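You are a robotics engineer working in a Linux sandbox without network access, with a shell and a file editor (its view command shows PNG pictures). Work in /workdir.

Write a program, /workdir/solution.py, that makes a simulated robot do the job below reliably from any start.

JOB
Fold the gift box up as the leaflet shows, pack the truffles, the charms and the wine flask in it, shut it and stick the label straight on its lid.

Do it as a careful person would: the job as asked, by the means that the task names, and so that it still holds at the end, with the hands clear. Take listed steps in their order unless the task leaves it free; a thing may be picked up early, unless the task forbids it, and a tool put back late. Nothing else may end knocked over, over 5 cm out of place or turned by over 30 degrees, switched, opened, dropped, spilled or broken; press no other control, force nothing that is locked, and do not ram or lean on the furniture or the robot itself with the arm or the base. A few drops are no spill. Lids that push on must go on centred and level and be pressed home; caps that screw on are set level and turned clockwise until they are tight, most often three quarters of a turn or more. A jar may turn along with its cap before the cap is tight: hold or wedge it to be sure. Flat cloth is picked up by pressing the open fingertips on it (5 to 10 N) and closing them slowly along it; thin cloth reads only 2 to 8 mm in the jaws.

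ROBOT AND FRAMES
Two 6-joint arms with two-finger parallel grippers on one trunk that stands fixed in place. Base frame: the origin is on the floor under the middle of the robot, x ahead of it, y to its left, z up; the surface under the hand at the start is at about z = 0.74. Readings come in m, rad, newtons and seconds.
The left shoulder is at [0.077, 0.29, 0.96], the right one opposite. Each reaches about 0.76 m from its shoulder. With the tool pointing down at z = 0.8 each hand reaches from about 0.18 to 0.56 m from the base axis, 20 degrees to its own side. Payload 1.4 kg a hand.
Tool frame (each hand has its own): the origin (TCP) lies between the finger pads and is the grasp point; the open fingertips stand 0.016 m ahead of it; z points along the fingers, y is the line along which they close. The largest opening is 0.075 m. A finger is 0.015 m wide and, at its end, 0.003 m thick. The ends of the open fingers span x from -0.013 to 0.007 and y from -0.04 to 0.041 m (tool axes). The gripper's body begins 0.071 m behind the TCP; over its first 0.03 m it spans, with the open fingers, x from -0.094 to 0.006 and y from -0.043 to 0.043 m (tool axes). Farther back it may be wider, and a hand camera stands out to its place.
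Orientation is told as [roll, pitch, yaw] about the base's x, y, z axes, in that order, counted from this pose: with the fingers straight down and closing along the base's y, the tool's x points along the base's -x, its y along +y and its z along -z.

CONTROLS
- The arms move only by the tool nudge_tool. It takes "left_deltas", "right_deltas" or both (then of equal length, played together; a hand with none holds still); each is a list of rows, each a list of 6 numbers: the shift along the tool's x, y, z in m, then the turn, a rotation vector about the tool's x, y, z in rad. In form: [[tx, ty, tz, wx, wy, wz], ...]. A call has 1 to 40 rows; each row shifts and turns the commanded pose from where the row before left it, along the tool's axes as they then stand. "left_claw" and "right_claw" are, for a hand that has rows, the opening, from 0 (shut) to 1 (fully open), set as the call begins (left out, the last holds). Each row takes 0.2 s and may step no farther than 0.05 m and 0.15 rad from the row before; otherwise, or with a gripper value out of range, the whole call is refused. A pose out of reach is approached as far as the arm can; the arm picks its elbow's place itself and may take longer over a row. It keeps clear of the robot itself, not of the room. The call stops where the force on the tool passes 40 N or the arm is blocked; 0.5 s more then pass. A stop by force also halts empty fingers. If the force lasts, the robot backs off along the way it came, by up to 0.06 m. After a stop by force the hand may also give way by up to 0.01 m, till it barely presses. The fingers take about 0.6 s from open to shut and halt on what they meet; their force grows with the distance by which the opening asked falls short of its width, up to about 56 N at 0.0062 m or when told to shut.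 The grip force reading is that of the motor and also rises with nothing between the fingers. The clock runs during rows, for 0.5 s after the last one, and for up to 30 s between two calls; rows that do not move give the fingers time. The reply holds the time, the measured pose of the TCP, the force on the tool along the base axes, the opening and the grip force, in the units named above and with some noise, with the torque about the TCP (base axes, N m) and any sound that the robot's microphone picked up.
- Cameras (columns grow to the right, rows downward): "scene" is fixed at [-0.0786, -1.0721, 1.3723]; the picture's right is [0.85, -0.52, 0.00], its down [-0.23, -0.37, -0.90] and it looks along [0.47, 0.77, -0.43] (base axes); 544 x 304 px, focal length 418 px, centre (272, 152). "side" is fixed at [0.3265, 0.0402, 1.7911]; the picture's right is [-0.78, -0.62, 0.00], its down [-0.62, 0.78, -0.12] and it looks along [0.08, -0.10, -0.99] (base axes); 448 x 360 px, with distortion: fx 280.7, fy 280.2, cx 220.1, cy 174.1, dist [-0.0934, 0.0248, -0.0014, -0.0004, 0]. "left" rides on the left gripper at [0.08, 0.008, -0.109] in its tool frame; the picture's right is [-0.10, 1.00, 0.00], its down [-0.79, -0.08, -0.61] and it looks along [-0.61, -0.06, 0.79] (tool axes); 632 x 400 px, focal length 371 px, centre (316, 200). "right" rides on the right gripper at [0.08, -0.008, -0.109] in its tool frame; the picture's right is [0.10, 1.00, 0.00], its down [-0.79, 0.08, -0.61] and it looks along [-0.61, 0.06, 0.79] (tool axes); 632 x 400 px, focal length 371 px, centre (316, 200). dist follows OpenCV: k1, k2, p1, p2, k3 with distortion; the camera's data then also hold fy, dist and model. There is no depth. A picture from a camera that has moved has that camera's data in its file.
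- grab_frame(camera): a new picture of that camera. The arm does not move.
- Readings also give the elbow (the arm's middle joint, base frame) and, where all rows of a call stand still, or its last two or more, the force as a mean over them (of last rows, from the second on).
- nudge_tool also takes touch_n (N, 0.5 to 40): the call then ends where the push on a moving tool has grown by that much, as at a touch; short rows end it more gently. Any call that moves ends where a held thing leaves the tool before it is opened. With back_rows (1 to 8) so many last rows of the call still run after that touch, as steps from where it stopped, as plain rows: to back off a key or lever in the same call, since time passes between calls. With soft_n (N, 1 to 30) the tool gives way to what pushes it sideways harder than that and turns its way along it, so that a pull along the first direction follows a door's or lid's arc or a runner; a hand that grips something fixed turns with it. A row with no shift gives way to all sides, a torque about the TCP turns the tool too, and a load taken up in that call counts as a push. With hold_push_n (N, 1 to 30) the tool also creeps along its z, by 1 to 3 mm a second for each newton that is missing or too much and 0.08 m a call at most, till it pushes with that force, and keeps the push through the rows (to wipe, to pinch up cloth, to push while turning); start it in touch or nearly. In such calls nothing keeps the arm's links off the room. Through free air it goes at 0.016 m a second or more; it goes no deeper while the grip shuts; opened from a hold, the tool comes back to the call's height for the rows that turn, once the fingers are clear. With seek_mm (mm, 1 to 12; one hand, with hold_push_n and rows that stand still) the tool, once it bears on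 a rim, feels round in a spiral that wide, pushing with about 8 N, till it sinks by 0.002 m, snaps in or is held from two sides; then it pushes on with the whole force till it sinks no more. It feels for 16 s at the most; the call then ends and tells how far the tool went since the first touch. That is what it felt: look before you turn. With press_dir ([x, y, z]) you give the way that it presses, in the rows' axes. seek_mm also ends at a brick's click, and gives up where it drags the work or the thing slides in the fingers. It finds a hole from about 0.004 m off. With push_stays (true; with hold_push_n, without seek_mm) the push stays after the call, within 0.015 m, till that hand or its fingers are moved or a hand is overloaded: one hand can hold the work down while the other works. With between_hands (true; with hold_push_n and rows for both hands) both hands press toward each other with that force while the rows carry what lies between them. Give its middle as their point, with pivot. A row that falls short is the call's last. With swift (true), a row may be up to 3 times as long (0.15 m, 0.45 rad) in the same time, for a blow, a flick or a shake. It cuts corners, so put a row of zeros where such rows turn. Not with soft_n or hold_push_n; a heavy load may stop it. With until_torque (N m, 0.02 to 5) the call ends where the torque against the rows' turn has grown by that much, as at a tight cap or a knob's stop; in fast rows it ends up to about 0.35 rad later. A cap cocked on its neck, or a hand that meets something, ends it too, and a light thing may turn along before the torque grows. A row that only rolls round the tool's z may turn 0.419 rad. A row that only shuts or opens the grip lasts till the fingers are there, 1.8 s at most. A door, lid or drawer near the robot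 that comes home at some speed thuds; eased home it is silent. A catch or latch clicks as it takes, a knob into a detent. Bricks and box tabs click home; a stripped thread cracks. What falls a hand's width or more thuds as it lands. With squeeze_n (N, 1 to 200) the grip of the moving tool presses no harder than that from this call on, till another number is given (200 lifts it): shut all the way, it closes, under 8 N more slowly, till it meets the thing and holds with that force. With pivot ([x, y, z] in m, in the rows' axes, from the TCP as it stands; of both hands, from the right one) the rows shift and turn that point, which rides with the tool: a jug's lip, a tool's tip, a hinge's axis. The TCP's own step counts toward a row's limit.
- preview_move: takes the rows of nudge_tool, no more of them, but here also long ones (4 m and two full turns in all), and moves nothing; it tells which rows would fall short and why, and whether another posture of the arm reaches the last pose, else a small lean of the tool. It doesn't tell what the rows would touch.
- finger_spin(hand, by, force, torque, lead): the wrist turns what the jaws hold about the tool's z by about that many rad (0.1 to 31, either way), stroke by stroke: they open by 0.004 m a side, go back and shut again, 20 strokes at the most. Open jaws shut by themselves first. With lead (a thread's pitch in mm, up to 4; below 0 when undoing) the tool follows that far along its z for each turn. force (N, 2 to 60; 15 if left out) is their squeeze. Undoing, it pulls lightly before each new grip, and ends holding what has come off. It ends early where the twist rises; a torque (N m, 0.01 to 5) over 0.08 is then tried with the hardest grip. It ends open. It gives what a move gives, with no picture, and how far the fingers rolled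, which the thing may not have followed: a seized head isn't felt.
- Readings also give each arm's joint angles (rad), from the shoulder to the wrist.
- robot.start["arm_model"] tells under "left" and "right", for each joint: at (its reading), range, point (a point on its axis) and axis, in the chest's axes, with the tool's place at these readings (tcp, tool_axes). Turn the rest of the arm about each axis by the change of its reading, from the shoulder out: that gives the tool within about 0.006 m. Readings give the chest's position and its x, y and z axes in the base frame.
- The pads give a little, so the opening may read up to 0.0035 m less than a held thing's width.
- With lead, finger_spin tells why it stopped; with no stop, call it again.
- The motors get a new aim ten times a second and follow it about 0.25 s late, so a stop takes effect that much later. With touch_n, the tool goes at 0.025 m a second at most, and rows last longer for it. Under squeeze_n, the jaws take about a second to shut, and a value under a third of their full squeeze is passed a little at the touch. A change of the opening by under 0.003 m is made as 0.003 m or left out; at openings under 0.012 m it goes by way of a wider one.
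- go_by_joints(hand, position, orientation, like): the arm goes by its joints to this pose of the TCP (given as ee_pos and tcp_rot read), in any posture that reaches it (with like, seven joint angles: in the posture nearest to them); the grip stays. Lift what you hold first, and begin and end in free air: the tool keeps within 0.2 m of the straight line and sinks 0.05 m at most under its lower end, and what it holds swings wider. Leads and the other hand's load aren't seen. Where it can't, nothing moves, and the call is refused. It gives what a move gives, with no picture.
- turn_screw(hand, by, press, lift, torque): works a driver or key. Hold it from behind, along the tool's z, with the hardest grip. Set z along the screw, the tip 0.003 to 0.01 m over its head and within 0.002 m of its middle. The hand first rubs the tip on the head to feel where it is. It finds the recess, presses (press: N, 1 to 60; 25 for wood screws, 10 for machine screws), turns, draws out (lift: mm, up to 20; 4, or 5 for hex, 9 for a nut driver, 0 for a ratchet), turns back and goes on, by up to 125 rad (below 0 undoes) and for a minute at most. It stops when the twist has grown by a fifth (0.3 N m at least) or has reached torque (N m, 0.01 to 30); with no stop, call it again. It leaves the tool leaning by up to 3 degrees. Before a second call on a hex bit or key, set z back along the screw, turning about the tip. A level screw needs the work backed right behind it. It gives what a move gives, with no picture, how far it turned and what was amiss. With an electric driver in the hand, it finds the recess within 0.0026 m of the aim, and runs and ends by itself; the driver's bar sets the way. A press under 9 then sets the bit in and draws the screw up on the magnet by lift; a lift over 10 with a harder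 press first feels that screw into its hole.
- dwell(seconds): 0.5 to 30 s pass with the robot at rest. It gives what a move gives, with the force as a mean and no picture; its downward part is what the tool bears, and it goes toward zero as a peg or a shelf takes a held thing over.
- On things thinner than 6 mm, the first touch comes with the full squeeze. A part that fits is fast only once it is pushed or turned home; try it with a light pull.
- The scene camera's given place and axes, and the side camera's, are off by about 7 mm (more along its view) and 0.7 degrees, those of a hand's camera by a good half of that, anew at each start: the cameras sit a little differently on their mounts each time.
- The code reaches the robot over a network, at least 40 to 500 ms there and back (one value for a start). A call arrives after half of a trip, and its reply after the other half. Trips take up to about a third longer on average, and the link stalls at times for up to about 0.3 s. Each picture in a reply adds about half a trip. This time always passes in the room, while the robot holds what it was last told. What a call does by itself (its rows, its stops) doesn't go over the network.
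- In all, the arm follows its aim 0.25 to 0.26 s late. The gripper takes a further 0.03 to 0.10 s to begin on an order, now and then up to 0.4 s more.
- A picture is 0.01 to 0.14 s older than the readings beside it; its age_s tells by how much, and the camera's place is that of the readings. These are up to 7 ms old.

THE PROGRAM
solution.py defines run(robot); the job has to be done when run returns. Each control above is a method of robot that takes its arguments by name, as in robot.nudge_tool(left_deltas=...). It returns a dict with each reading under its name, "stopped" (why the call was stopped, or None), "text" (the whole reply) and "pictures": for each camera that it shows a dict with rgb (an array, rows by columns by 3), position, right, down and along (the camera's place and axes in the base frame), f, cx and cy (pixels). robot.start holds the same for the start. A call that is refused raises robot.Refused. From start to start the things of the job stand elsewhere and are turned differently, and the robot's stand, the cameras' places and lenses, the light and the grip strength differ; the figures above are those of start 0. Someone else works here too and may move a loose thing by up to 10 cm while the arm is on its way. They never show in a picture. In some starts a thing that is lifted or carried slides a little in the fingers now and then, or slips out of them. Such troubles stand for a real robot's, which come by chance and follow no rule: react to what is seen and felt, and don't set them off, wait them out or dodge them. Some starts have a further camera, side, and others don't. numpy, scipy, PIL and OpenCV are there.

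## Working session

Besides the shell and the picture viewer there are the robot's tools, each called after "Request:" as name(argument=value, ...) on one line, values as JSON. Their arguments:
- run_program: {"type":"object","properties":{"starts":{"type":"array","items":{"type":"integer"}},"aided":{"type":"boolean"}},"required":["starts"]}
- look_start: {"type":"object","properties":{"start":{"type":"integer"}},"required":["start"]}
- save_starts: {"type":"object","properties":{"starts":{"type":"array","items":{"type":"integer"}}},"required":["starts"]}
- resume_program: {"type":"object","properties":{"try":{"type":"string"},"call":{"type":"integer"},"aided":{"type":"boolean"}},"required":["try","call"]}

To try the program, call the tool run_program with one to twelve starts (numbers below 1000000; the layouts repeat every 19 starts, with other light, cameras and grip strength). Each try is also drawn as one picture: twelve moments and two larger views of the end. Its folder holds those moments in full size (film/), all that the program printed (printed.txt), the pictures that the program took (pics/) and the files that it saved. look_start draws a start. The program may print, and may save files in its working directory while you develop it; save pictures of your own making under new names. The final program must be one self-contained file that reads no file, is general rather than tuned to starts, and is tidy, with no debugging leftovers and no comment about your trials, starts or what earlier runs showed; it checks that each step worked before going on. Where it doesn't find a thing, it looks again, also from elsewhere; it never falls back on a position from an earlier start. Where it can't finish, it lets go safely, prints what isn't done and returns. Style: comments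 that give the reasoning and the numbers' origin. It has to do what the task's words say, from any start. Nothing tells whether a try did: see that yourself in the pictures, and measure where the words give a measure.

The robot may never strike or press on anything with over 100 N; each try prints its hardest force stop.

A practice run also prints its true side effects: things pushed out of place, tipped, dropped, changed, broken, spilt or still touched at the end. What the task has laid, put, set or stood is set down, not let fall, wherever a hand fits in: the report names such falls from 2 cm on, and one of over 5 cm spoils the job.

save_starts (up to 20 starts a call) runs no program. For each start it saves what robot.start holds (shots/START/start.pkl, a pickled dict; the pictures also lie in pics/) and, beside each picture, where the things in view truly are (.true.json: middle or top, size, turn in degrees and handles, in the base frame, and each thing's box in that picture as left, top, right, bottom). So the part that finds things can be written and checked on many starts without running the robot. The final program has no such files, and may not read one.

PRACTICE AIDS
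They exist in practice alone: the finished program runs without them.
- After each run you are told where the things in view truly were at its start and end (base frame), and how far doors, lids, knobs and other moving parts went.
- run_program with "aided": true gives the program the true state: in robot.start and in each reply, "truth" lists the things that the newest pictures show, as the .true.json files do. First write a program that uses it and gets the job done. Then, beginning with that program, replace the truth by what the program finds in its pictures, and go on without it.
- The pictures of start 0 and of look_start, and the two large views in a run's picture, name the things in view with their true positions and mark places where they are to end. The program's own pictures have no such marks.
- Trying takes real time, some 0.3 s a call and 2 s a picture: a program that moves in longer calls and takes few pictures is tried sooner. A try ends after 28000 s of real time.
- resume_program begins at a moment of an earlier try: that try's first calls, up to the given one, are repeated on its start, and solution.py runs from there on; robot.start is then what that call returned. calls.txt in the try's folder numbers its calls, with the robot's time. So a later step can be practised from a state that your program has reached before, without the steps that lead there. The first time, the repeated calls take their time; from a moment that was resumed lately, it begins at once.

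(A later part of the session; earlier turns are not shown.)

Request:
run_program(starts=[21,25,28,30,20,22], aided=true)

```text
start 21: the program ran to its end; ended at 770 s after 348 calls; force stops 3, the hardest at 40 N; side effects: none; picture: runs/097_start21/film.png
truly, at the start (base frame, m): gift box middle [0.384, 0.037, 0.741], turned -110.0 degrees; truffles middle [0.471, 0.39, 0.753], turned -82.0 degrees; gift box inside top [0.387, 0.036, 0.743], turned -110.0 degrees; charms middle [0.387, 0.378, 0.753], turned -82.0 degrees; wine flask middle [0.555, 0.403, 0.755], turned 8.0 degrees; label middle [0.399, -0.316, 0.815], turned -74.0 degrees; gift box right front ear middle [0.259, -0.039, 0.741], turned to -0.0 degrees (shut 90.0, open 0.0); gift box right outer wall middle [0.339, -0.084, 0.741], turned to -0.0 degrees (shut 90.0, open 0.0); gift box right wall top middle [0.325, -0.12, 0.741], turned to 0.0 degrees (shut 90.0, open 0.0); gift box front wall middle [0.298, 0.069, 0.741], turned to 0.0 degrees (shut 90.0, open 0.0); gift box right inner wall middle [0.312, -0.156, 0.741], turned to 0.0 degrees (shut 90.0, open 0.0); gift box right back ear middle [0.428, -0.102, 0.741], turned to 0.0 degrees (shut 90.0, open 0.0); gift box left front ear middle [0.339, 0.177, 0.741], turned to -0.0 degrees (shut 90.0, open 0.0); gift box back wall middle [0.47, 0.005, 0.741], turned to -0.0 degrees (shut 90.0, open 0.0); gift box left wall top middle [0.442, 0.195, 0.741], turned to 0.0 degrees (shut 90.0, open 0.0); gift box left outer wall middle [0.429, 0.158, 0.741], turned to -0.0 degrees (shut 90.0, open 0.0)
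truly, at the end (base frame, m): gift box middle [0.49, 0.03, 0.741], turned -82.0 degrees; truffles middle [0.461, 0.028, 0.751], turned -81.0 degrees; gift box inside top [0.494, 0.03, 0.743], turned -82.0 degrees; charms middle [0.463, 0.019, 0.768], turned -81.0 degrees; wine flask middle [0.351, 0.062, 0.75], turned -3.0 degrees; label middle [0.399, -0.316, 0.815], turned -74.0 degrees; gift box front wall middle [0.434, 0.022, 0.777], turned to 89.7 degrees (shut 90.0, open 0.0); gift box tuck flap middle [0.506, 0.032, 0.924], turned to 81.9 degrees (shut 90.0, open 0.0); gift box left wall top middle [0.478, 0.119, 0.813], turned to 83.0 degrees (shut 90.0, open 0.0); gift box left front ear middle [0.446, 0.114, 0.776], turned to 89.5 degrees (shut 90.0, open 0.0); gift box left lid wing middle [0.504, 0.115, 0.865], turned to 88.2 degrees (shut 90.0, open 0.0); gift box right wall top middle [0.503, -0.06, 0.812], turned to 92.7 degrees (shut 90.0, open 0.0); gift box right front ear middle [0.472, -0.064, 0.776], turned to 89.5 degrees (shut 90.0, open 0.0); gift box lid middle [0.542, 0.037, 0.867], turned to 4.2 degrees (shut 90.0, open 0.0); gift box right lid wing middle [0.528, -0.052, 0.865], turned to 81.2 degrees (shut 90.0, open 0.0); gift box left inner wall middle [0.478, 0.115, 0.778], turned to 96.4 degrees (shut 90.0, open 0.0)
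truly, parts that move: gift box right front ear turns from 90 (shut) to 0 (open) degrees: -0 at the start, -10.8 to 143.3 on the way, 89.5 at the end; gift box right outer wall turns from 90 (shut) to 0 (open) degrees: -0 at the start, -4 to 90.3 on the way, 89.6 at the end; gift box right wall top turns from 90 (shut) to 0 (open) degrees: 0 at the start, -0.8 to 99.3 on the way, 92.7 at the end; gift box front wall turns from 90 (shut) to 0 (open) degrees: 0 at the start, -51 to 141.6 on the way, 89.7 at the end; gift box right inner wall turns from 90 (shut) to 0 (open) degrees: 0 at the start, -0.6 to 102 on the way, 86.7 at the end; gift box right back ear turns from 90 (shut) to 0 (open) degrees: 0 at the start, -3.2 to 143.7 on the way, 89.5 at the end; gift box left front ear turns from 90 (shut) to 0 (open) degrees: -0 at the start, -10.8 to 147.5 on the way, 89.5 at the end; gift box back wall turns from 90 (shut) to 0 (open) degrees: -0 at the start, -0 to 140.5 on the way, 90.3 at the end
STOP shutting the box shutting the lid: stopped in row 13 (left hand): the force on the tool passed its limit at 40 N (the readings are from after the stop); the commanded pose is now the measured one

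start 25: the program ran to its end; ended at 333 s after 161 calls; force stops 1, the hardest at 44 N; side effects: gift box lid is still touched; gift box flap is still touched; gift box right dust is still touched; gift box left side is still touched; gift box left inner is still touched; picture: runs/097_start25/film.png
truly, at the start (base frame, m): gift box middle [0.442, -0.017, 0.741], turned -120.0 degrees; truffles middle [0.465, 0.302, 0.753], turned -85.0 degrees; gift box inside top [0.446, -0.02, 0.743], turned -120.0 degrees; charms middle [0.38, 0.294, 0.753], turned -85.0 degrees; wine flask middle [0.55, 0.309, 0.755], turned 5.0 degrees; label middle [0.477, -0.393, 0.815], turned -118.0 degrees; gift box right front ear middle [0.306, -0.072, 0.741], turned to -0.0 degrees (shut 90.0, open 0.0); gift box right outer wall middle [0.378, -0.129, 0.741], turned to -0.0 degrees (shut 90.0, open 0.0); gift box right wall top middle [0.358, -0.163, 0.741], turned to 0.0 degrees (shut 90.0, open 0.0); gift box right inner wall middle [0.339, -0.196, 0.741], turned to 0.0 degrees (shut 90.0, open 0.0); gift box left front ear middle [0.421, 0.128, 0.741], turned to -0.0 degrees (shut 90.0, open 0.0); gift box front wall middle [0.363, 0.028, 0.741], turned to 0.0 degrees (shut 90.0, open 0.0); gift tray middle [0.465, 0.302, 0.746], turned -85.0 degrees; gift box right back ear middle [0.463, -0.163, 0.741], turned to 0.0 degrees (shut 90.0, open 0.0); gift box back wall middle [0.522, -0.064, 0.741], turned to -0.0 degrees (shut 90.0, open 0.0); gift box left outer wall middle [0.507, 0.094, 0.741], turned to -0.0 degrees (shut 90.0, open 0.0)
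truly, at the end (base frame, m): gift box middle [0.326, -0.001, 0.742], turned -90.0 degrees; truffles middle [0.465, 0.302, 0.753], turned -85.0 degrees; gift box inside top [0.33, -0.001, 0.743], turned -90.0 degrees; charms middle [0.38, 0.294, 0.753], turned -85.0 degrees; wine flask middle [0.55, 0.309, 0.755], turned 5.0 degrees; label middle [0.477, -0.393, 0.815], turned -118.0 degrees; gift box left front ear middle [0.292, 0.089, 0.778], turned to 89.8 degrees (shut 90.0, open 0.0); gift box left inner wall middle [0.327, 0.079, 0.78], turned to 92.0 degrees (shut 90.0, open 0.0); gift box left outer wall middle [0.327, 0.092, 0.777], turned to 90.2 degrees (shut 90.0, open 0.0); gift box left wall top middle [0.327, 0.088, 0.813], turned to 77.1 degrees (shut 90.0, open 0.0); gift box right lid wing middle [0.391, -0.11, 0.867], turned to -0.1 degrees (shut 90.0, open 0.0); gift box left back ear middle [0.362, 0.089, 0.778], turned to 89.8 degrees (shut 90.0, open 0.0); gift box tuck flap middle [0.394, -0.002, 0.954], turned to -0.7 degrees (shut 90.0, open 0.0); gift box front wall middle [0.266, -0.001, 0.776], turned to 83.5 degrees (shut 90.0, open 0.0); gift box lid middle [0.391, -0.002, 0.867], turned to 4.7 degrees (shut 90.0, open 0.0); gift box left lid wing middle [0.392, 0.107, 0.867], turned to 0.8 degrees (shut 90.0, open 0.0)
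truly, parts that move: gift box right front ear turns from 90 (shut) to 0 (open) degrees: -0 at the start, -10.7 to 0.6 on the way, -1 at the end; gift box right outer wall turns from 90 (shut) to 0 (open) degrees: -0 at the start, -4.2 to 2.8 on the way, 0.5 at the end; gift box right wall top turns from 90 (shut) to 0 (open) degrees: 0 at the start, 0 to 0.7 on the way, 0.7 at the end; gift box right inner wall turns from 90 (shut) to 0 (open) degrees: 0 at the start, 0 to 0.5 on the way, 0.5 at the end; gift box left front ear turns from 90 (shut) to 0 (open) degrees: -0 at the start, -10.7 to 146.2 on the way, 89.8 at the end; gift box front wall turns from 90 (shut) to 0 (open) degrees: 0 at the start, -50.3 to 141.6 on the way, 83.5 at the end; gift box right back ear turns from 90 (shut) to 0 (open) degrees: 0 at the start, -2.5 to 0.5 on the way, 0.2 at the end; gift box back wall turns from 90 (shut) to 0 (open) degrees: -0 at the start, -0 to 140.1 on the way, 84.9 at the end
STOP folding the left side wall stopped in row 6 (left hand): the force on the tool passed its limit at 44 N (the readings are from after the stop); the commanded pose is now the measured one

start 28: the program crashed; ended at 230 s after 104 calls; force stops 0; side effects: gift box front is still touched; picture: runs/097_start28/film.png
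truly, at the start (base frame, m): gift box middle [0.432, -0.109, 0.741], turned -71.0 degrees; truffles middle [0.419, 0.245, 0.753], turned -94.0 degrees; gift box inside top [0.436, -0.108, 0.743], turned -71.0 degrees; charms middle [0.335, 0.251, 0.753], turned -94.0 degrees; wine flask middle [0.504, 0.239, 0.755], turned -4.0 degrees; label middle [0.365, -0.444, 0.815], turned -109.0 degrees; gift box front wall middle [0.345, -0.139, 0.741], turned to 0.0 degrees (shut 90.0, open 0.0); gift box left front ear middle [0.309, -0.03, 0.741], turned to -0.0 degrees (shut 90.0, open 0.0); gift box left inner wall middle [0.364, 0.085, 0.741], turned to 0.0 degrees (shut 90.0, open 0.0); gift box left outer wall middle [0.39, 0.013, 0.741], turned to -0.0 degrees (shut 90.0, open 0.0); gift box right front ear middle [0.384, -0.248, 0.741], turned to -0.0 degrees (shut 90.0, open 0.0); gift box left wall top middle [0.377, 0.049, 0.741], turned to 0.0 degrees (shut 90.0, open 0.0); gift box right outer wall middle [0.475, -0.231, 0.741], turned to -0.0 degrees (shut 90.0, open 0.0); gift tray middle [0.419, 0.245, 0.746], turned -94.0 degrees; gift box back wall middle [0.519, -0.079, 0.741], turned to -0.0 degrees (shut 90.0, open 0.0); gift box left back ear middle [0.48, 0.029, 0.741], turned to 0.0 degrees (shut 90.0, open 0.0)
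truly, at the end (base frame, m): gift box middle [0.315, -0.064, 0.755], turned -110.0 degrees; truffles middle [0.42, 0.248, 0.753], turned -95.0 degrees; gift box inside top [0.319, -0.066, 0.755], turned -110.0 degrees; charms middle [0.335, 0.255, 0.753], turned -95.0 degrees; wine flask middle [0.504, 0.241, 0.755], turned -5.0 degrees; label middle [0.365, -0.444, 0.815], turned -109.0 degrees; gift box front wall middle [0.257, -0.043, 0.802], turned to 65.0 degrees (shut 90.0, open 0.0); gift box left front ear middle [0.296, 0.065, 0.801], turned to -0.9 degrees (shut 90.0, open 0.0); gift box right back ear middle [0.355, -0.202, 0.758], turned to 0.2 degrees (shut 90.0, open 0.0); gift box left outer wall middle [0.36, 0.057, 0.755], turned to 0.0 degrees (shut 90.0, open 0.0); gift box right wall top middle [0.258, -0.222, 0.755], turned to 0.0 degrees (shut 90.0, open 0.0); gift box right outer wall middle [0.271, -0.186, 0.755], turned to 0.1 degrees (shut 90.0, open 0.0); gift box right inner wall middle [0.245, -0.258, 0.755], turned to -0.0 degrees (shut 90.0, open 0.0); gift box right lid wing middle [0.434, -0.224, 0.8], turned to -1.3 degrees (shut 90.0, open 0.0); gift box left wall top middle [0.373, 0.093, 0.755], turned to -0.1 degrees (shut 90.0, open 0.0); gift box back wall middle [0.396, -0.094, 0.759], turned to 41.9 degrees (shut 90.0, open 0.0)
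truly, parts that move: gift box front wall turns from 90 (shut) to 0 (open) degrees: 0 at the start, -58.4 to 138.3 on the way, 65 at the end; gift box left front ear turns from 90 (shut) to 0 (open) degrees: -0 at the start, -4.8 to 0.4 on the way, -0.9 at the end; gift box left inner wall turns from 90 (shut) to 0 (open) degrees: 0 at the start, 0 to 0 on the way, -0 at the end; gift box left outer wall turns from 90 (shut) to 0 (open) degrees: -0 at the start, -0.3 to 1.8 on the way, 0 at the end; gift box right front ear turns from 90 (shut) to 0 (open) degrees: -0 at the start, -4.8 to 1.4 on the way, -1.4 at the end; gift box left wall top turns from 90 (shut) to 0 (open) degrees: 0 at the start, -0.1 to 0.1 on the way, -0.1 at the end; gift box right outer wall turns from 90 (shut) to 0 (open) degrees: -0 at the start, -4 to 1.7 on the way, 0.1 at the end; gift box back wall turns from 90 (shut) to 0 (open) degrees: -0 at the start, -0.1 to 141.4 on the way, 41.9 at the end
Traceback (most recent call last):
  File "solution.py", line 1991, in run
    g=robot.g=Dev(robot);g.watch=();g.main()
                                    ~~~~~~^^
  File "solution.py", line 1983, in main
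    try: step()
         ~~~~^^
  File "solution.py", line 1483, in raise_walls
    work(self)
    ~~~~^^^^^^
  File "solution.py", line 1479, in work
    job.attempt("setting the front wall", job.set_front)
    ~~~~~~~~~~~^^^^^^^^^^^^^^^^^^^^^^^^^^^^^^^^^^^^^^^^^
  File "solution.py", line 1106, in attempt
    return step(*arguments)
  File "solution.py", line 1928, in f
    try: r=getattr(super(Dev,s),name)(*a,**k)
           ~~~~~~~~~~~~~~~~~~~~~~~~~~^^^^^^^^
  File "solution.py", line 1310, in set_front
    del self.holds[RIGHT]
        ~~~~~~~~~~^^^^^^^
KeyError: -1

start 30: the program ran to its end; ended at 489 s after 201 calls; force stops 1, the hardest at 45 N; side effects: gift box right side is still touched; gift box right inner is still touched; gift box left side is still touched; gift box left inner is still touched; gift box flap is still touched; picture: runs/097_start30/film.png
truly, at the start (base frame, m): gift box middle [0.414, -0.035, 0.741], turned -122.0 degrees; truffles middle [0.423, 0.36, 0.753], turned -98.0 degrees; gift box inside top [0.418, -0.037, 0.743], turned -122.0 degrees; charms middle [0.339, 0.372, 0.753], turned -98.0 degrees; wine flask middle [0.507, 0.347, 0.755], turned -8.0 degrees; label middle [0.447, -0.317, 0.815], turned -121.0 degrees; door lever middle [0.039, 0.622, 1.021], turned to -0.0 degrees (shut 0.0, open 40.0); label feeder middle [0.484, -0.339, 0.777], turned -121.0 degrees; gift box right inner wall middle [0.307, -0.21, 0.741], turned to 0.0 degrees (shut 90.0, open 0.0); gift box right wall top middle [0.327, -0.178, 0.741], turned to 0.0 degrees (shut 90.0, open 0.0); gift box right back ear middle [0.431, -0.18, 0.741], turned to 0.0 degrees (shut 90.0, open 0.0); gift box right outer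 wall middle [0.347, -0.144, 0.741], turned to -0.0 degrees (shut 90.0, open 0.0); gift box right lid wing middle [0.513, -0.222, 0.741], turned to 0.0 degrees (shut 90.0, open 0.0); gift tray middle [0.423, 0.36, 0.746], turned -98.0 degrees; gift box right front ear middle [0.277, -0.085, 0.741], turned to -0.0 degrees (shut 90.0, open 0.0); gift box back wall middle [0.493, -0.083, 0.741], turned to -0.0 degrees (shut 90.0, open 0.0)
truly, at the end (base frame, m): gift box middle [0.335, 0.06, 0.741], turned -92.0 degrees; truffles middle [0.423, 0.36, 0.753], turned -98.0 degrees; gift box inside top [0.339, 0.06, 0.743], turned -92.0 degrees; charms middle [0.339, 0.372, 0.753], turned -98.0 degrees; wine flask middle [0.507, 0.347, 0.755], turned -8.0 degrees; label middle [0.447, -0.317, 0.815], turned -121.0 degrees; gift box left front ear middle [0.306, 0.151, 0.776], turned to 89.6 degrees (shut 90.0, open 0.0); gift box right front ear middle [0.301, -0.029, 0.776], turned to 89.5 degrees (shut 90.0, open 0.0); gift box right inner wall middle [0.333, -0.018, 0.779], turned to 79.4 degrees (shut 90.0, open 0.0); gift box right outer wall middle [0.333, -0.033, 0.777], turned to 89.2 degrees (shut 90.0, open 0.0); gift box left outer wall middle [0.338, 0.154, 0.777], turned to 90.0 degrees (shut 90.0, open 0.0); gift box left inner wall middle [0.338, 0.147, 0.778], turned to 96.4 degrees (shut 90.0, open 0.0); gift box right wall top middle [0.333, -0.03, 0.813], turned to 86.7 degrees (shut 90.0, open 0.0); gift box left wall top middle [0.338, 0.15, 0.813], turned to 84.0 degrees (shut 90.0, open 0.0); gift box right back ear middle [0.366, -0.031, 0.777], turned to 89.4 degrees (shut 90.0, open 0.0); gift box left back ear middle [0.371, 0.15, 0.777],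 turned to 89.6 degrees (shut 90.0, open 0.0)
truly, parts that move: door lever turns from 0 (shut) to 40 (open) degrees: -0 at the start, -0 to -0 on the way, -0 at the end; gift box right inner wall turns from 90 (shut) to 0 (open) degrees: 0 at the start, 0 to 79.4 on the way, 79.4 at the end; gift box right wall top turns from 90 (shut) to 0 (open) degrees: 0 at the start, 0 to 99.4 on the way, 86.7 at the end; gift box right back ear turns from 90 (shut) to 0 (open) degrees: 0 at the start, -3.2 to 143.9 on the way, 89.4 at the end; gift box right outer wall turns from 90 (shut) to 0 (open) degrees: -0 at the start, -4.3 to 90.3 on the way, 89.2 at the end; gift box right lid wing turns from 90 (shut) to 0 (open) degrees: 0 at the start, -1.5 to 0.4 on the way, -0 at the end; gift box right front ear turns from 90 (shut) to 0 (open) degrees: -0 at the start, -8.5 to 143.7 on the way, 89.5 at the end; gift box back wall turns from 90 (shut) to 0 (open) degrees: -0 at the start, -0 to 140.4 on the way, 87 at the end
STOP folding the right side wall stopped in row 6 (right hand): the force on the tool passed its limit at 45 N (the readings are from after the stop); the commanded pose is now the measured one

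start 20: the program ran to its end; ended at 360 s after 170 calls; force stops 0; side effects: gift box lid is still touched; gift box flap is still touched; gift box right dust is still touched; gift box left side is still touched; gift box left inner is still touched; picture: runs/097_start20/film.png
truly, at the start (base frame, m): gift box middle [0.324, -0.036, 0.741], turned -121.0 degrees; truffles middle [0.369, 0.286, 0.753], turned -81.0 degrees; gift box inside top [0.328, -0.038, 0.743], turned -121.0 degrees; charms middle [0.285, 0.274, 0.753], turned -81.0 degrees; wine flask middle [0.453, 0.299, 0.755], turned 9.0 degrees; label middle [0.338, -0.446, 0.815], turned -64.0 degrees; gift box left front ear middle [0.306, 0.11, 0.741], turned to -0.0 degrees (shut 90.0, open 0.0); gift box left outer wall middle [0.391, 0.075, 0.741], turned to -0.0 degrees (shut 90.0, open 0.0); gift box left wall top middle [0.411, 0.108, 0.741], turned to 0.0 degrees (shut 90.0, open 0.0); gift box left inner wall middle [0.431, 0.141, 0.741], turned to 0.0 degrees (shut 90.0, open 0.0); gift box front wall middle [0.246, 0.012, 0.741], turned to 0.0 degrees (shut 90.0, open 0.0); gift tray middle [0.369, 0.286, 0.746], turned -81.0 degrees; gift box right front ear middle [0.187, -0.087, 0.741], turned to -0.0 degrees (shut 90.0, open 0.0); gift box right outer wall middle [0.258, -0.146, 0.741], turned to -0.0 degrees (shut 90.0, open 0.0); gift box right wall top middle [0.238, -0.179, 0.741], turned to 0.0 degrees (shut 90.0, open 0.0); gift box left back ear middle [0.462, 0.016, 0.741], turned to 0.0 degrees (shut 90.0, open 0.0)
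truly, at the end (base frame, m): gift box middle [0.335, -0.009, 0.742], turned -91.0 degrees; truffles middle [0.369, 0.286, 0.753], turned -81.0 degrees; gift box inside top [0.339, -0.009, 0.743], turned -91.0 degrees; charms middle [0.285, 0.274, 0.753], turned -81.0 degrees; wine flask middle [0.453, 0.299, 0.755], turned 9.0 degrees; label middle [0.338, -0.446, 0.815], turned -64.0 degrees; gift box left front ear middle [0.296, 0.082, 0.781], turned to 89.9 degrees (shut 90.0, open 0.0); gift box left outer wall middle [0.337, 0.084, 0.777], turned to 90.4 degrees (shut 90.0, open 0.0); gift box left inner wall middle [0.337, 0.078, 0.781], turned to 124.0 degrees (shut 90.0, open 0.0); gift box right lid wing middle [0.396, -0.118, 0.867], turned to -0.0 degrees (shut 90.0, open 0.0); gift box left wall top middle [0.337, 0.081, 0.815], turned to 55.4 degrees (shut 90.0, open 0.0); gift box left back ear middle [0.372, 0.08, 0.778], turned to 89.8 degrees (shut 90.0, open 0.0); gift box tuck flap middle [0.398, -0.01, 0.954], turned to -0.7 degrees (shut 90.0, open 0.0); gift box lid middle [0.398, -0.01, 0.867], turned to 5.4 degrees (shut 90.0, open 0.0); gift box front wall middle [0.269, -0.007, 0.775], turned to 74.0 degrees (shut 90.0, open 0.0); gift box back wall middle [0.395, -0.01, 0.777], turned to 84.8 degrees (shut 90.0, open 0.0)
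truly, parts that move: gift box left front ear turns from 90 (shut) to 0 (open) degrees: -0 at the start, -0 to 138.3 on the way, 89.9 at the end; gift box left outer wall turns from 90 (shut) to 0 (open) degrees: -0 at the start, -0.4 to 90.4 on the way, 90.4 at the end; gift box left wall top turns from 90 (shut) to 0 (open) degrees: 0 at the start, 0 to 55.4 on the way, 55.4 at the end; gift box left inner wall turns from 90 (shut) to 0 (open) degrees: 0 at the start, -0.1 to 124 on the way, 124 at the end; gift box front wall turns from 90 (shut) to 0 (open) degrees: 0 at the start, -46 to 133.7 on the way, 74 at the end; gift box right front ear turns from 90 (shut) to 0 (open) degrees: -0 at the start, -3.3 to 0.6 on the way, 0.5 at the end; gift box right outer wall turns from 90 (shut) to 0 (open) degrees: -0 at the start, -4.1 to 2.5 on the way, 0.2 at the end; gift box right wall top turns from 90 (shut) to 0 (open) degrees: 0 at the start, -0.2 to 1.4 on the way, -0.1 at the end
STOP folding the left side wall the left wall's tabs don't click home

start 22: the program ran to its end; ended at 486 s after 211 calls; force stops 1, the hardest at 40 N; side effects: gift box right side is still touched; gift box right inner is still touched; gift box left side is still touched; gift box left inner is still touched; gift box flap is still touched; picture: runs/097_start22/film.png
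truly, at the start (base frame, m): gift box middle [0.29, -0.083, 0.741], turned -113.0 degrees; truffles middle [0.336, 0.305, 0.753], turned 82.0 degrees; gift box inside top [0.293, -0.084, 0.743], turned -113.0 degrees; charms middle [0.42, 0.292, 0.753], turned 82.0 degrees; wine flask middle [0.252, 0.317, 0.755], turned 172.0 degrees; label middle [0.331, -0.458, 0.815], turned -71.0 degrees; gift box back wall middle [0.375, -0.118, 0.741], turned to -0.0 degrees (shut 90.0, open 0.0); gift tray middle [0.336, 0.305, 0.746], turned 82.0 degrees; gift box right back ear middle [0.328, -0.224, 0.741], turned to 0.0 degrees (shut 90.0, open 0.0); gift box right outer wall middle [0.239, -0.202, 0.741], turned to -0.0 degrees (shut 90.0, open 0.0); gift box left inner wall middle [0.37, 0.107, 0.741], turned to 0.0 degrees (shut 90.0, open 0.0); gift box front wall middle [0.205, -0.047, 0.741], turned to 0.0 degrees (shut 90.0, open 0.0); gift box right wall top middle [0.224, -0.237, 0.741], turned to 0.0 degrees (shut 90.0, open 0.0); gift box left wall top middle [0.355, 0.072, 0.741], turned to 0.0 degrees (shut 90.0, open 0.0); gift box lid middle [0.458, -0.154, 0.741], turned to -0.0 degrees (shut 90.0, open 0.0); gift box right front ear middle [0.161, -0.154, 0.741], turned to -0.0 degrees (shut 90.0, open 0.0)
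truly, at the end (base frame, m): gift box middle [0.332, 0.059, 0.742], turned -88.0 degrees; truffles middle [0.336, 0.306, 0.753], turned 82.0 degrees; gift box inside top [0.336, 0.06, 0.743], turned -88.0 degrees; charms middle [0.42, 0.294, 0.753], turned 82.0 degrees; wine flask middle [0.252, 0.318, 0.755], turned 172.0 degrees; label middle [0.331, -0.458, 0.815], turned -71.0 degrees; gift box right front ear middle [0.304, -0.032, 0.776], turned to 89.6 degrees (shut 90.0, open 0.0); gift box left front ear middle [0.297, 0.148, 0.776], turned to 89.6 degrees (shut 90.0, open 0.0); gift box right outer wall middle [0.335, -0.034, 0.777], turned to 90.0 degrees (shut 90.0, open 0.0); gift box right inner wall middle [0.335, -0.026, 0.78], turned to 109.2 degrees (shut 90.0, open 0.0); gift box left outer wall middle [0.329, 0.153, 0.777], turned to 90.1 degrees (shut 90.0, open 0.0); gift box left inner wall middle [0.329, 0.146, 0.777], turned to 88.8 degrees (shut 90.0, open 0.0); gift box right wall top middle [0.335, -0.03, 0.814], turned to 69.3 degrees (shut 90.0, open 0.0); gift box left wall top middle [0.329, 0.149, 0.812], turned to 91.7 degrees (shut 90.0, open 0.0); gift box right back ear middle [0.368, -0.029, 0.777], turned to 89.6 degrees (shut 90.0, open 0.0); gift box left back ear middle [0.362, 0.151, 0.777], turned to 89.7 degrees (shut 90.0, open 0.0)
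truly, parts that move: gift box back wall turns from 90 (shut) to 0 (open) degrees: -0 at the start, -0.1 to 140.4 on the way, 87.1 at the end; gift box right back ear turns from 90 (shut) to 0 (open) degrees: 0 at the start, -3.1 to 144 on the way, 89.6 at the end; gift box right outer wall turns from 90 (shut) to 0 (open) degrees: -0 at the start, -4.1 to 90.3 on the way, 90 at the end; gift box left inner wall turns from 90 (shut) to 0 (open) degrees: 0 at the start, -0.1 to 111 on the way, 88.8 at the end; gift box front wall turns from 90 (shut) to 0 (open) degrees: 0 at the start, -50.5 to 141.8 on the way, 89.6 at the end; gift box right wall top turns from 90 (shut) to 0 (open) degrees: 0 at the start, 0 to 99.5 on the way, 69.3 at the end; gift box left wall top turns from 90 (shut) to 0 (open) degrees: 0 at the start, 0 to 92.2 on the way, 91.7 at the end; gift box lid turns from 90 (shut) to 0 (open) degrees: -0 at the start, -0.5 to 9.2 on the way, -0.5 at the end
STOP folding the right side wall stopped in row 8 (right hand): the force on the tool passed its limit at 40 N (the readings are from after the stop); the commanded pose is now the measured one
```

```bash
cd /workdir; cat /tmp/fa.txt | cut -c1-200; ls -d runs/* | tail -6
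```

```text
0 t=690 322,-35,-1 333,-79,-3 330,1,0 334,50,1 362,-1,27 342,11,10 ([0.0, 0.0], 52, 0, 1) 
     
1 t=706 312,-56,-3 333,-93,-3 331,-1,0 330,50,0 361,0,27 351,-6,16 ([0.0, 0.0], 52, 12, -1) 
     reachR-8@fold_win:1670
2 t=690 321,15,0 334,-11,-3 338,17,-3 339,115,-2 366,0,27 354,54,9 ([0.0, 0.0], 52, 0, 1) 
     
3 t=706 313,-23,-2 334,-61,2 330,1,0 342,51,2 358,-1,27 350,-10,16 ([0.0, 0.0], 52, 12, -1) 
     reachR-6@fold_win:1670
STOP raising the front and back walls raising the front wall: a place is out of the right arm's reach
4 t=26  
     
5 t=691 308,-58,-3 331,-103,2 329,1,0 344,52,1 359,0,27 350,8,17 ([0.0, 0.0], 52, 12, -1) 
     arms-1@lift_fro:1237 reachR-9@fold_win:1670 reachR-10@withdraw:822
6 t=690 321,-32,-1 332,-64,-1 332,9,-1 330,50,0 362,-1,27 343,13,10 ([0.0, 0.0], 52, 0, 1) 
     
7 t=669 308,-13,-1 331,-13,-1 330,1,0 331,67,0 358,1,27 343,6,10 ([0.0, 0.0], 52, 0, 1) 
     reachR-5@withdraw:822
8 t=674 310,-42,-3 323,-72,2 330,1,0 330,51,0 358,1,27 341,8,10 ([0.0, 0.0], 52, 0, 1) 
     
9 t=677 324,-73,-2 341,-120,-1 348,-12,-5 342,51,-3 383,39,27 355,2,12 ([0.0, 0.0], 52, 0, 1) 
     arms-9@lift_fro:1239 shelfL-6@carry:1158/shut:1751 shelfL-6@look:902/work:1729 shelfL-6@fold_win:1670
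10 t=706 309,-26,-1 328,-67,0 330,-1,0 330,51,0 357,1,27 338,14,19 ([0.0, 0.0], 52, 12, -1) 
     
11 t=681 309,-10,-1 330,-9,-1 339,1,-2 334,61,-2 370,1,26 343,50,8 ([0.0, 0.0], 52, 0, 1) 
     reachR-10@withdraw:822 feederR-51@park:815/stand_ba:1857
12 t=709 306,-56,-3 331,-102,1 330,-1,0 330,50,0 358,0,27 343,2,18 ([0.0, 0.0], 52, 12, -1) 
     
13 t=684 305,-37,-2 325,-64,3 330,0,0 331,50,0 358,0,27 340,12,19 ([0.0, 0.0], 52, 12, -1) 
     reachR-5@fold_win:1670 reachR-2@withdraw:822
14 t=669 305,3,-1 330,-6,1 330,0,0 328,102,1 357,-2,27 348,-9,16 ([0.0, 0.0], 52, 24, -1) 
     reachR-17@fold_win:1670 reachR-17@withdraw:822
15 t=689 301,-64,-3 334,-107,-2 330,-3,0 331,51,0 358,1,27 341,12,11 ([0.0, 0.0], 52, 0, 1) 
     reachR-2@withdraw:822
16 t=691 310,-5,-1 330,-11,0 330,0,0 336,91,1 358,-1,27 348,-1,17 ([0.0, 0.0], 52, 12, -1) 
     reachR-8@fold_win:1670 reachR-8@withdraw:822
17 t=689 314,-75,-1 331,-155,3 337,-51,-2 330,-7,-1 364,-23,27 373,-35,7 ([0.0, 0.0], 52, 0, 1) 
     reachL-3@close_li:1714
18 t=683 310,-20,0 331,-22,-1 331,1,0 336,49,2 357,0,27 343,11,18 ([0.0, 0.0], 52, 12, -1) 
     
runs/097_start20
runs/097_start21
runs/097_start22
runs/097_start25
runs/097_start28
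runs/097_start30
```

```bash
cd /workdir && ls && wc -l src/*.py && cat tools/l.sh
```

```text
__pycache__
dev
old
pics
runs
shots
solution.py
src
start0
tools
v
  180 src/a_geom.py
  221 src/b_arm.py
  367 src/c_vision.py
  297 src/d_worker.py
  462 src/e_fold.py
  332 src/f_pack.py
   12 src/g_run.py
  117 src/x_dev.py
 1988 total
#!/bin/sh
# l.sh [width] [run]
cd /workdir; d=$(ls -d runs/${2}*|tail -1); echo $d
sed -E 's/ [a-zA-Z]+~-?[0-9]+//g; s/ [lr](fe|be|o|t|i)=(8[6-9]|9[0-4])\b//g; s/\[ +/[/g; s/  +/ /g; s/ t0\)/)/; s/; the commanded pose.*//' $d/dbg.txt | cut -c1-${1:-170}; grep -A30 Traceback $d/printed.txt | tail -5
```

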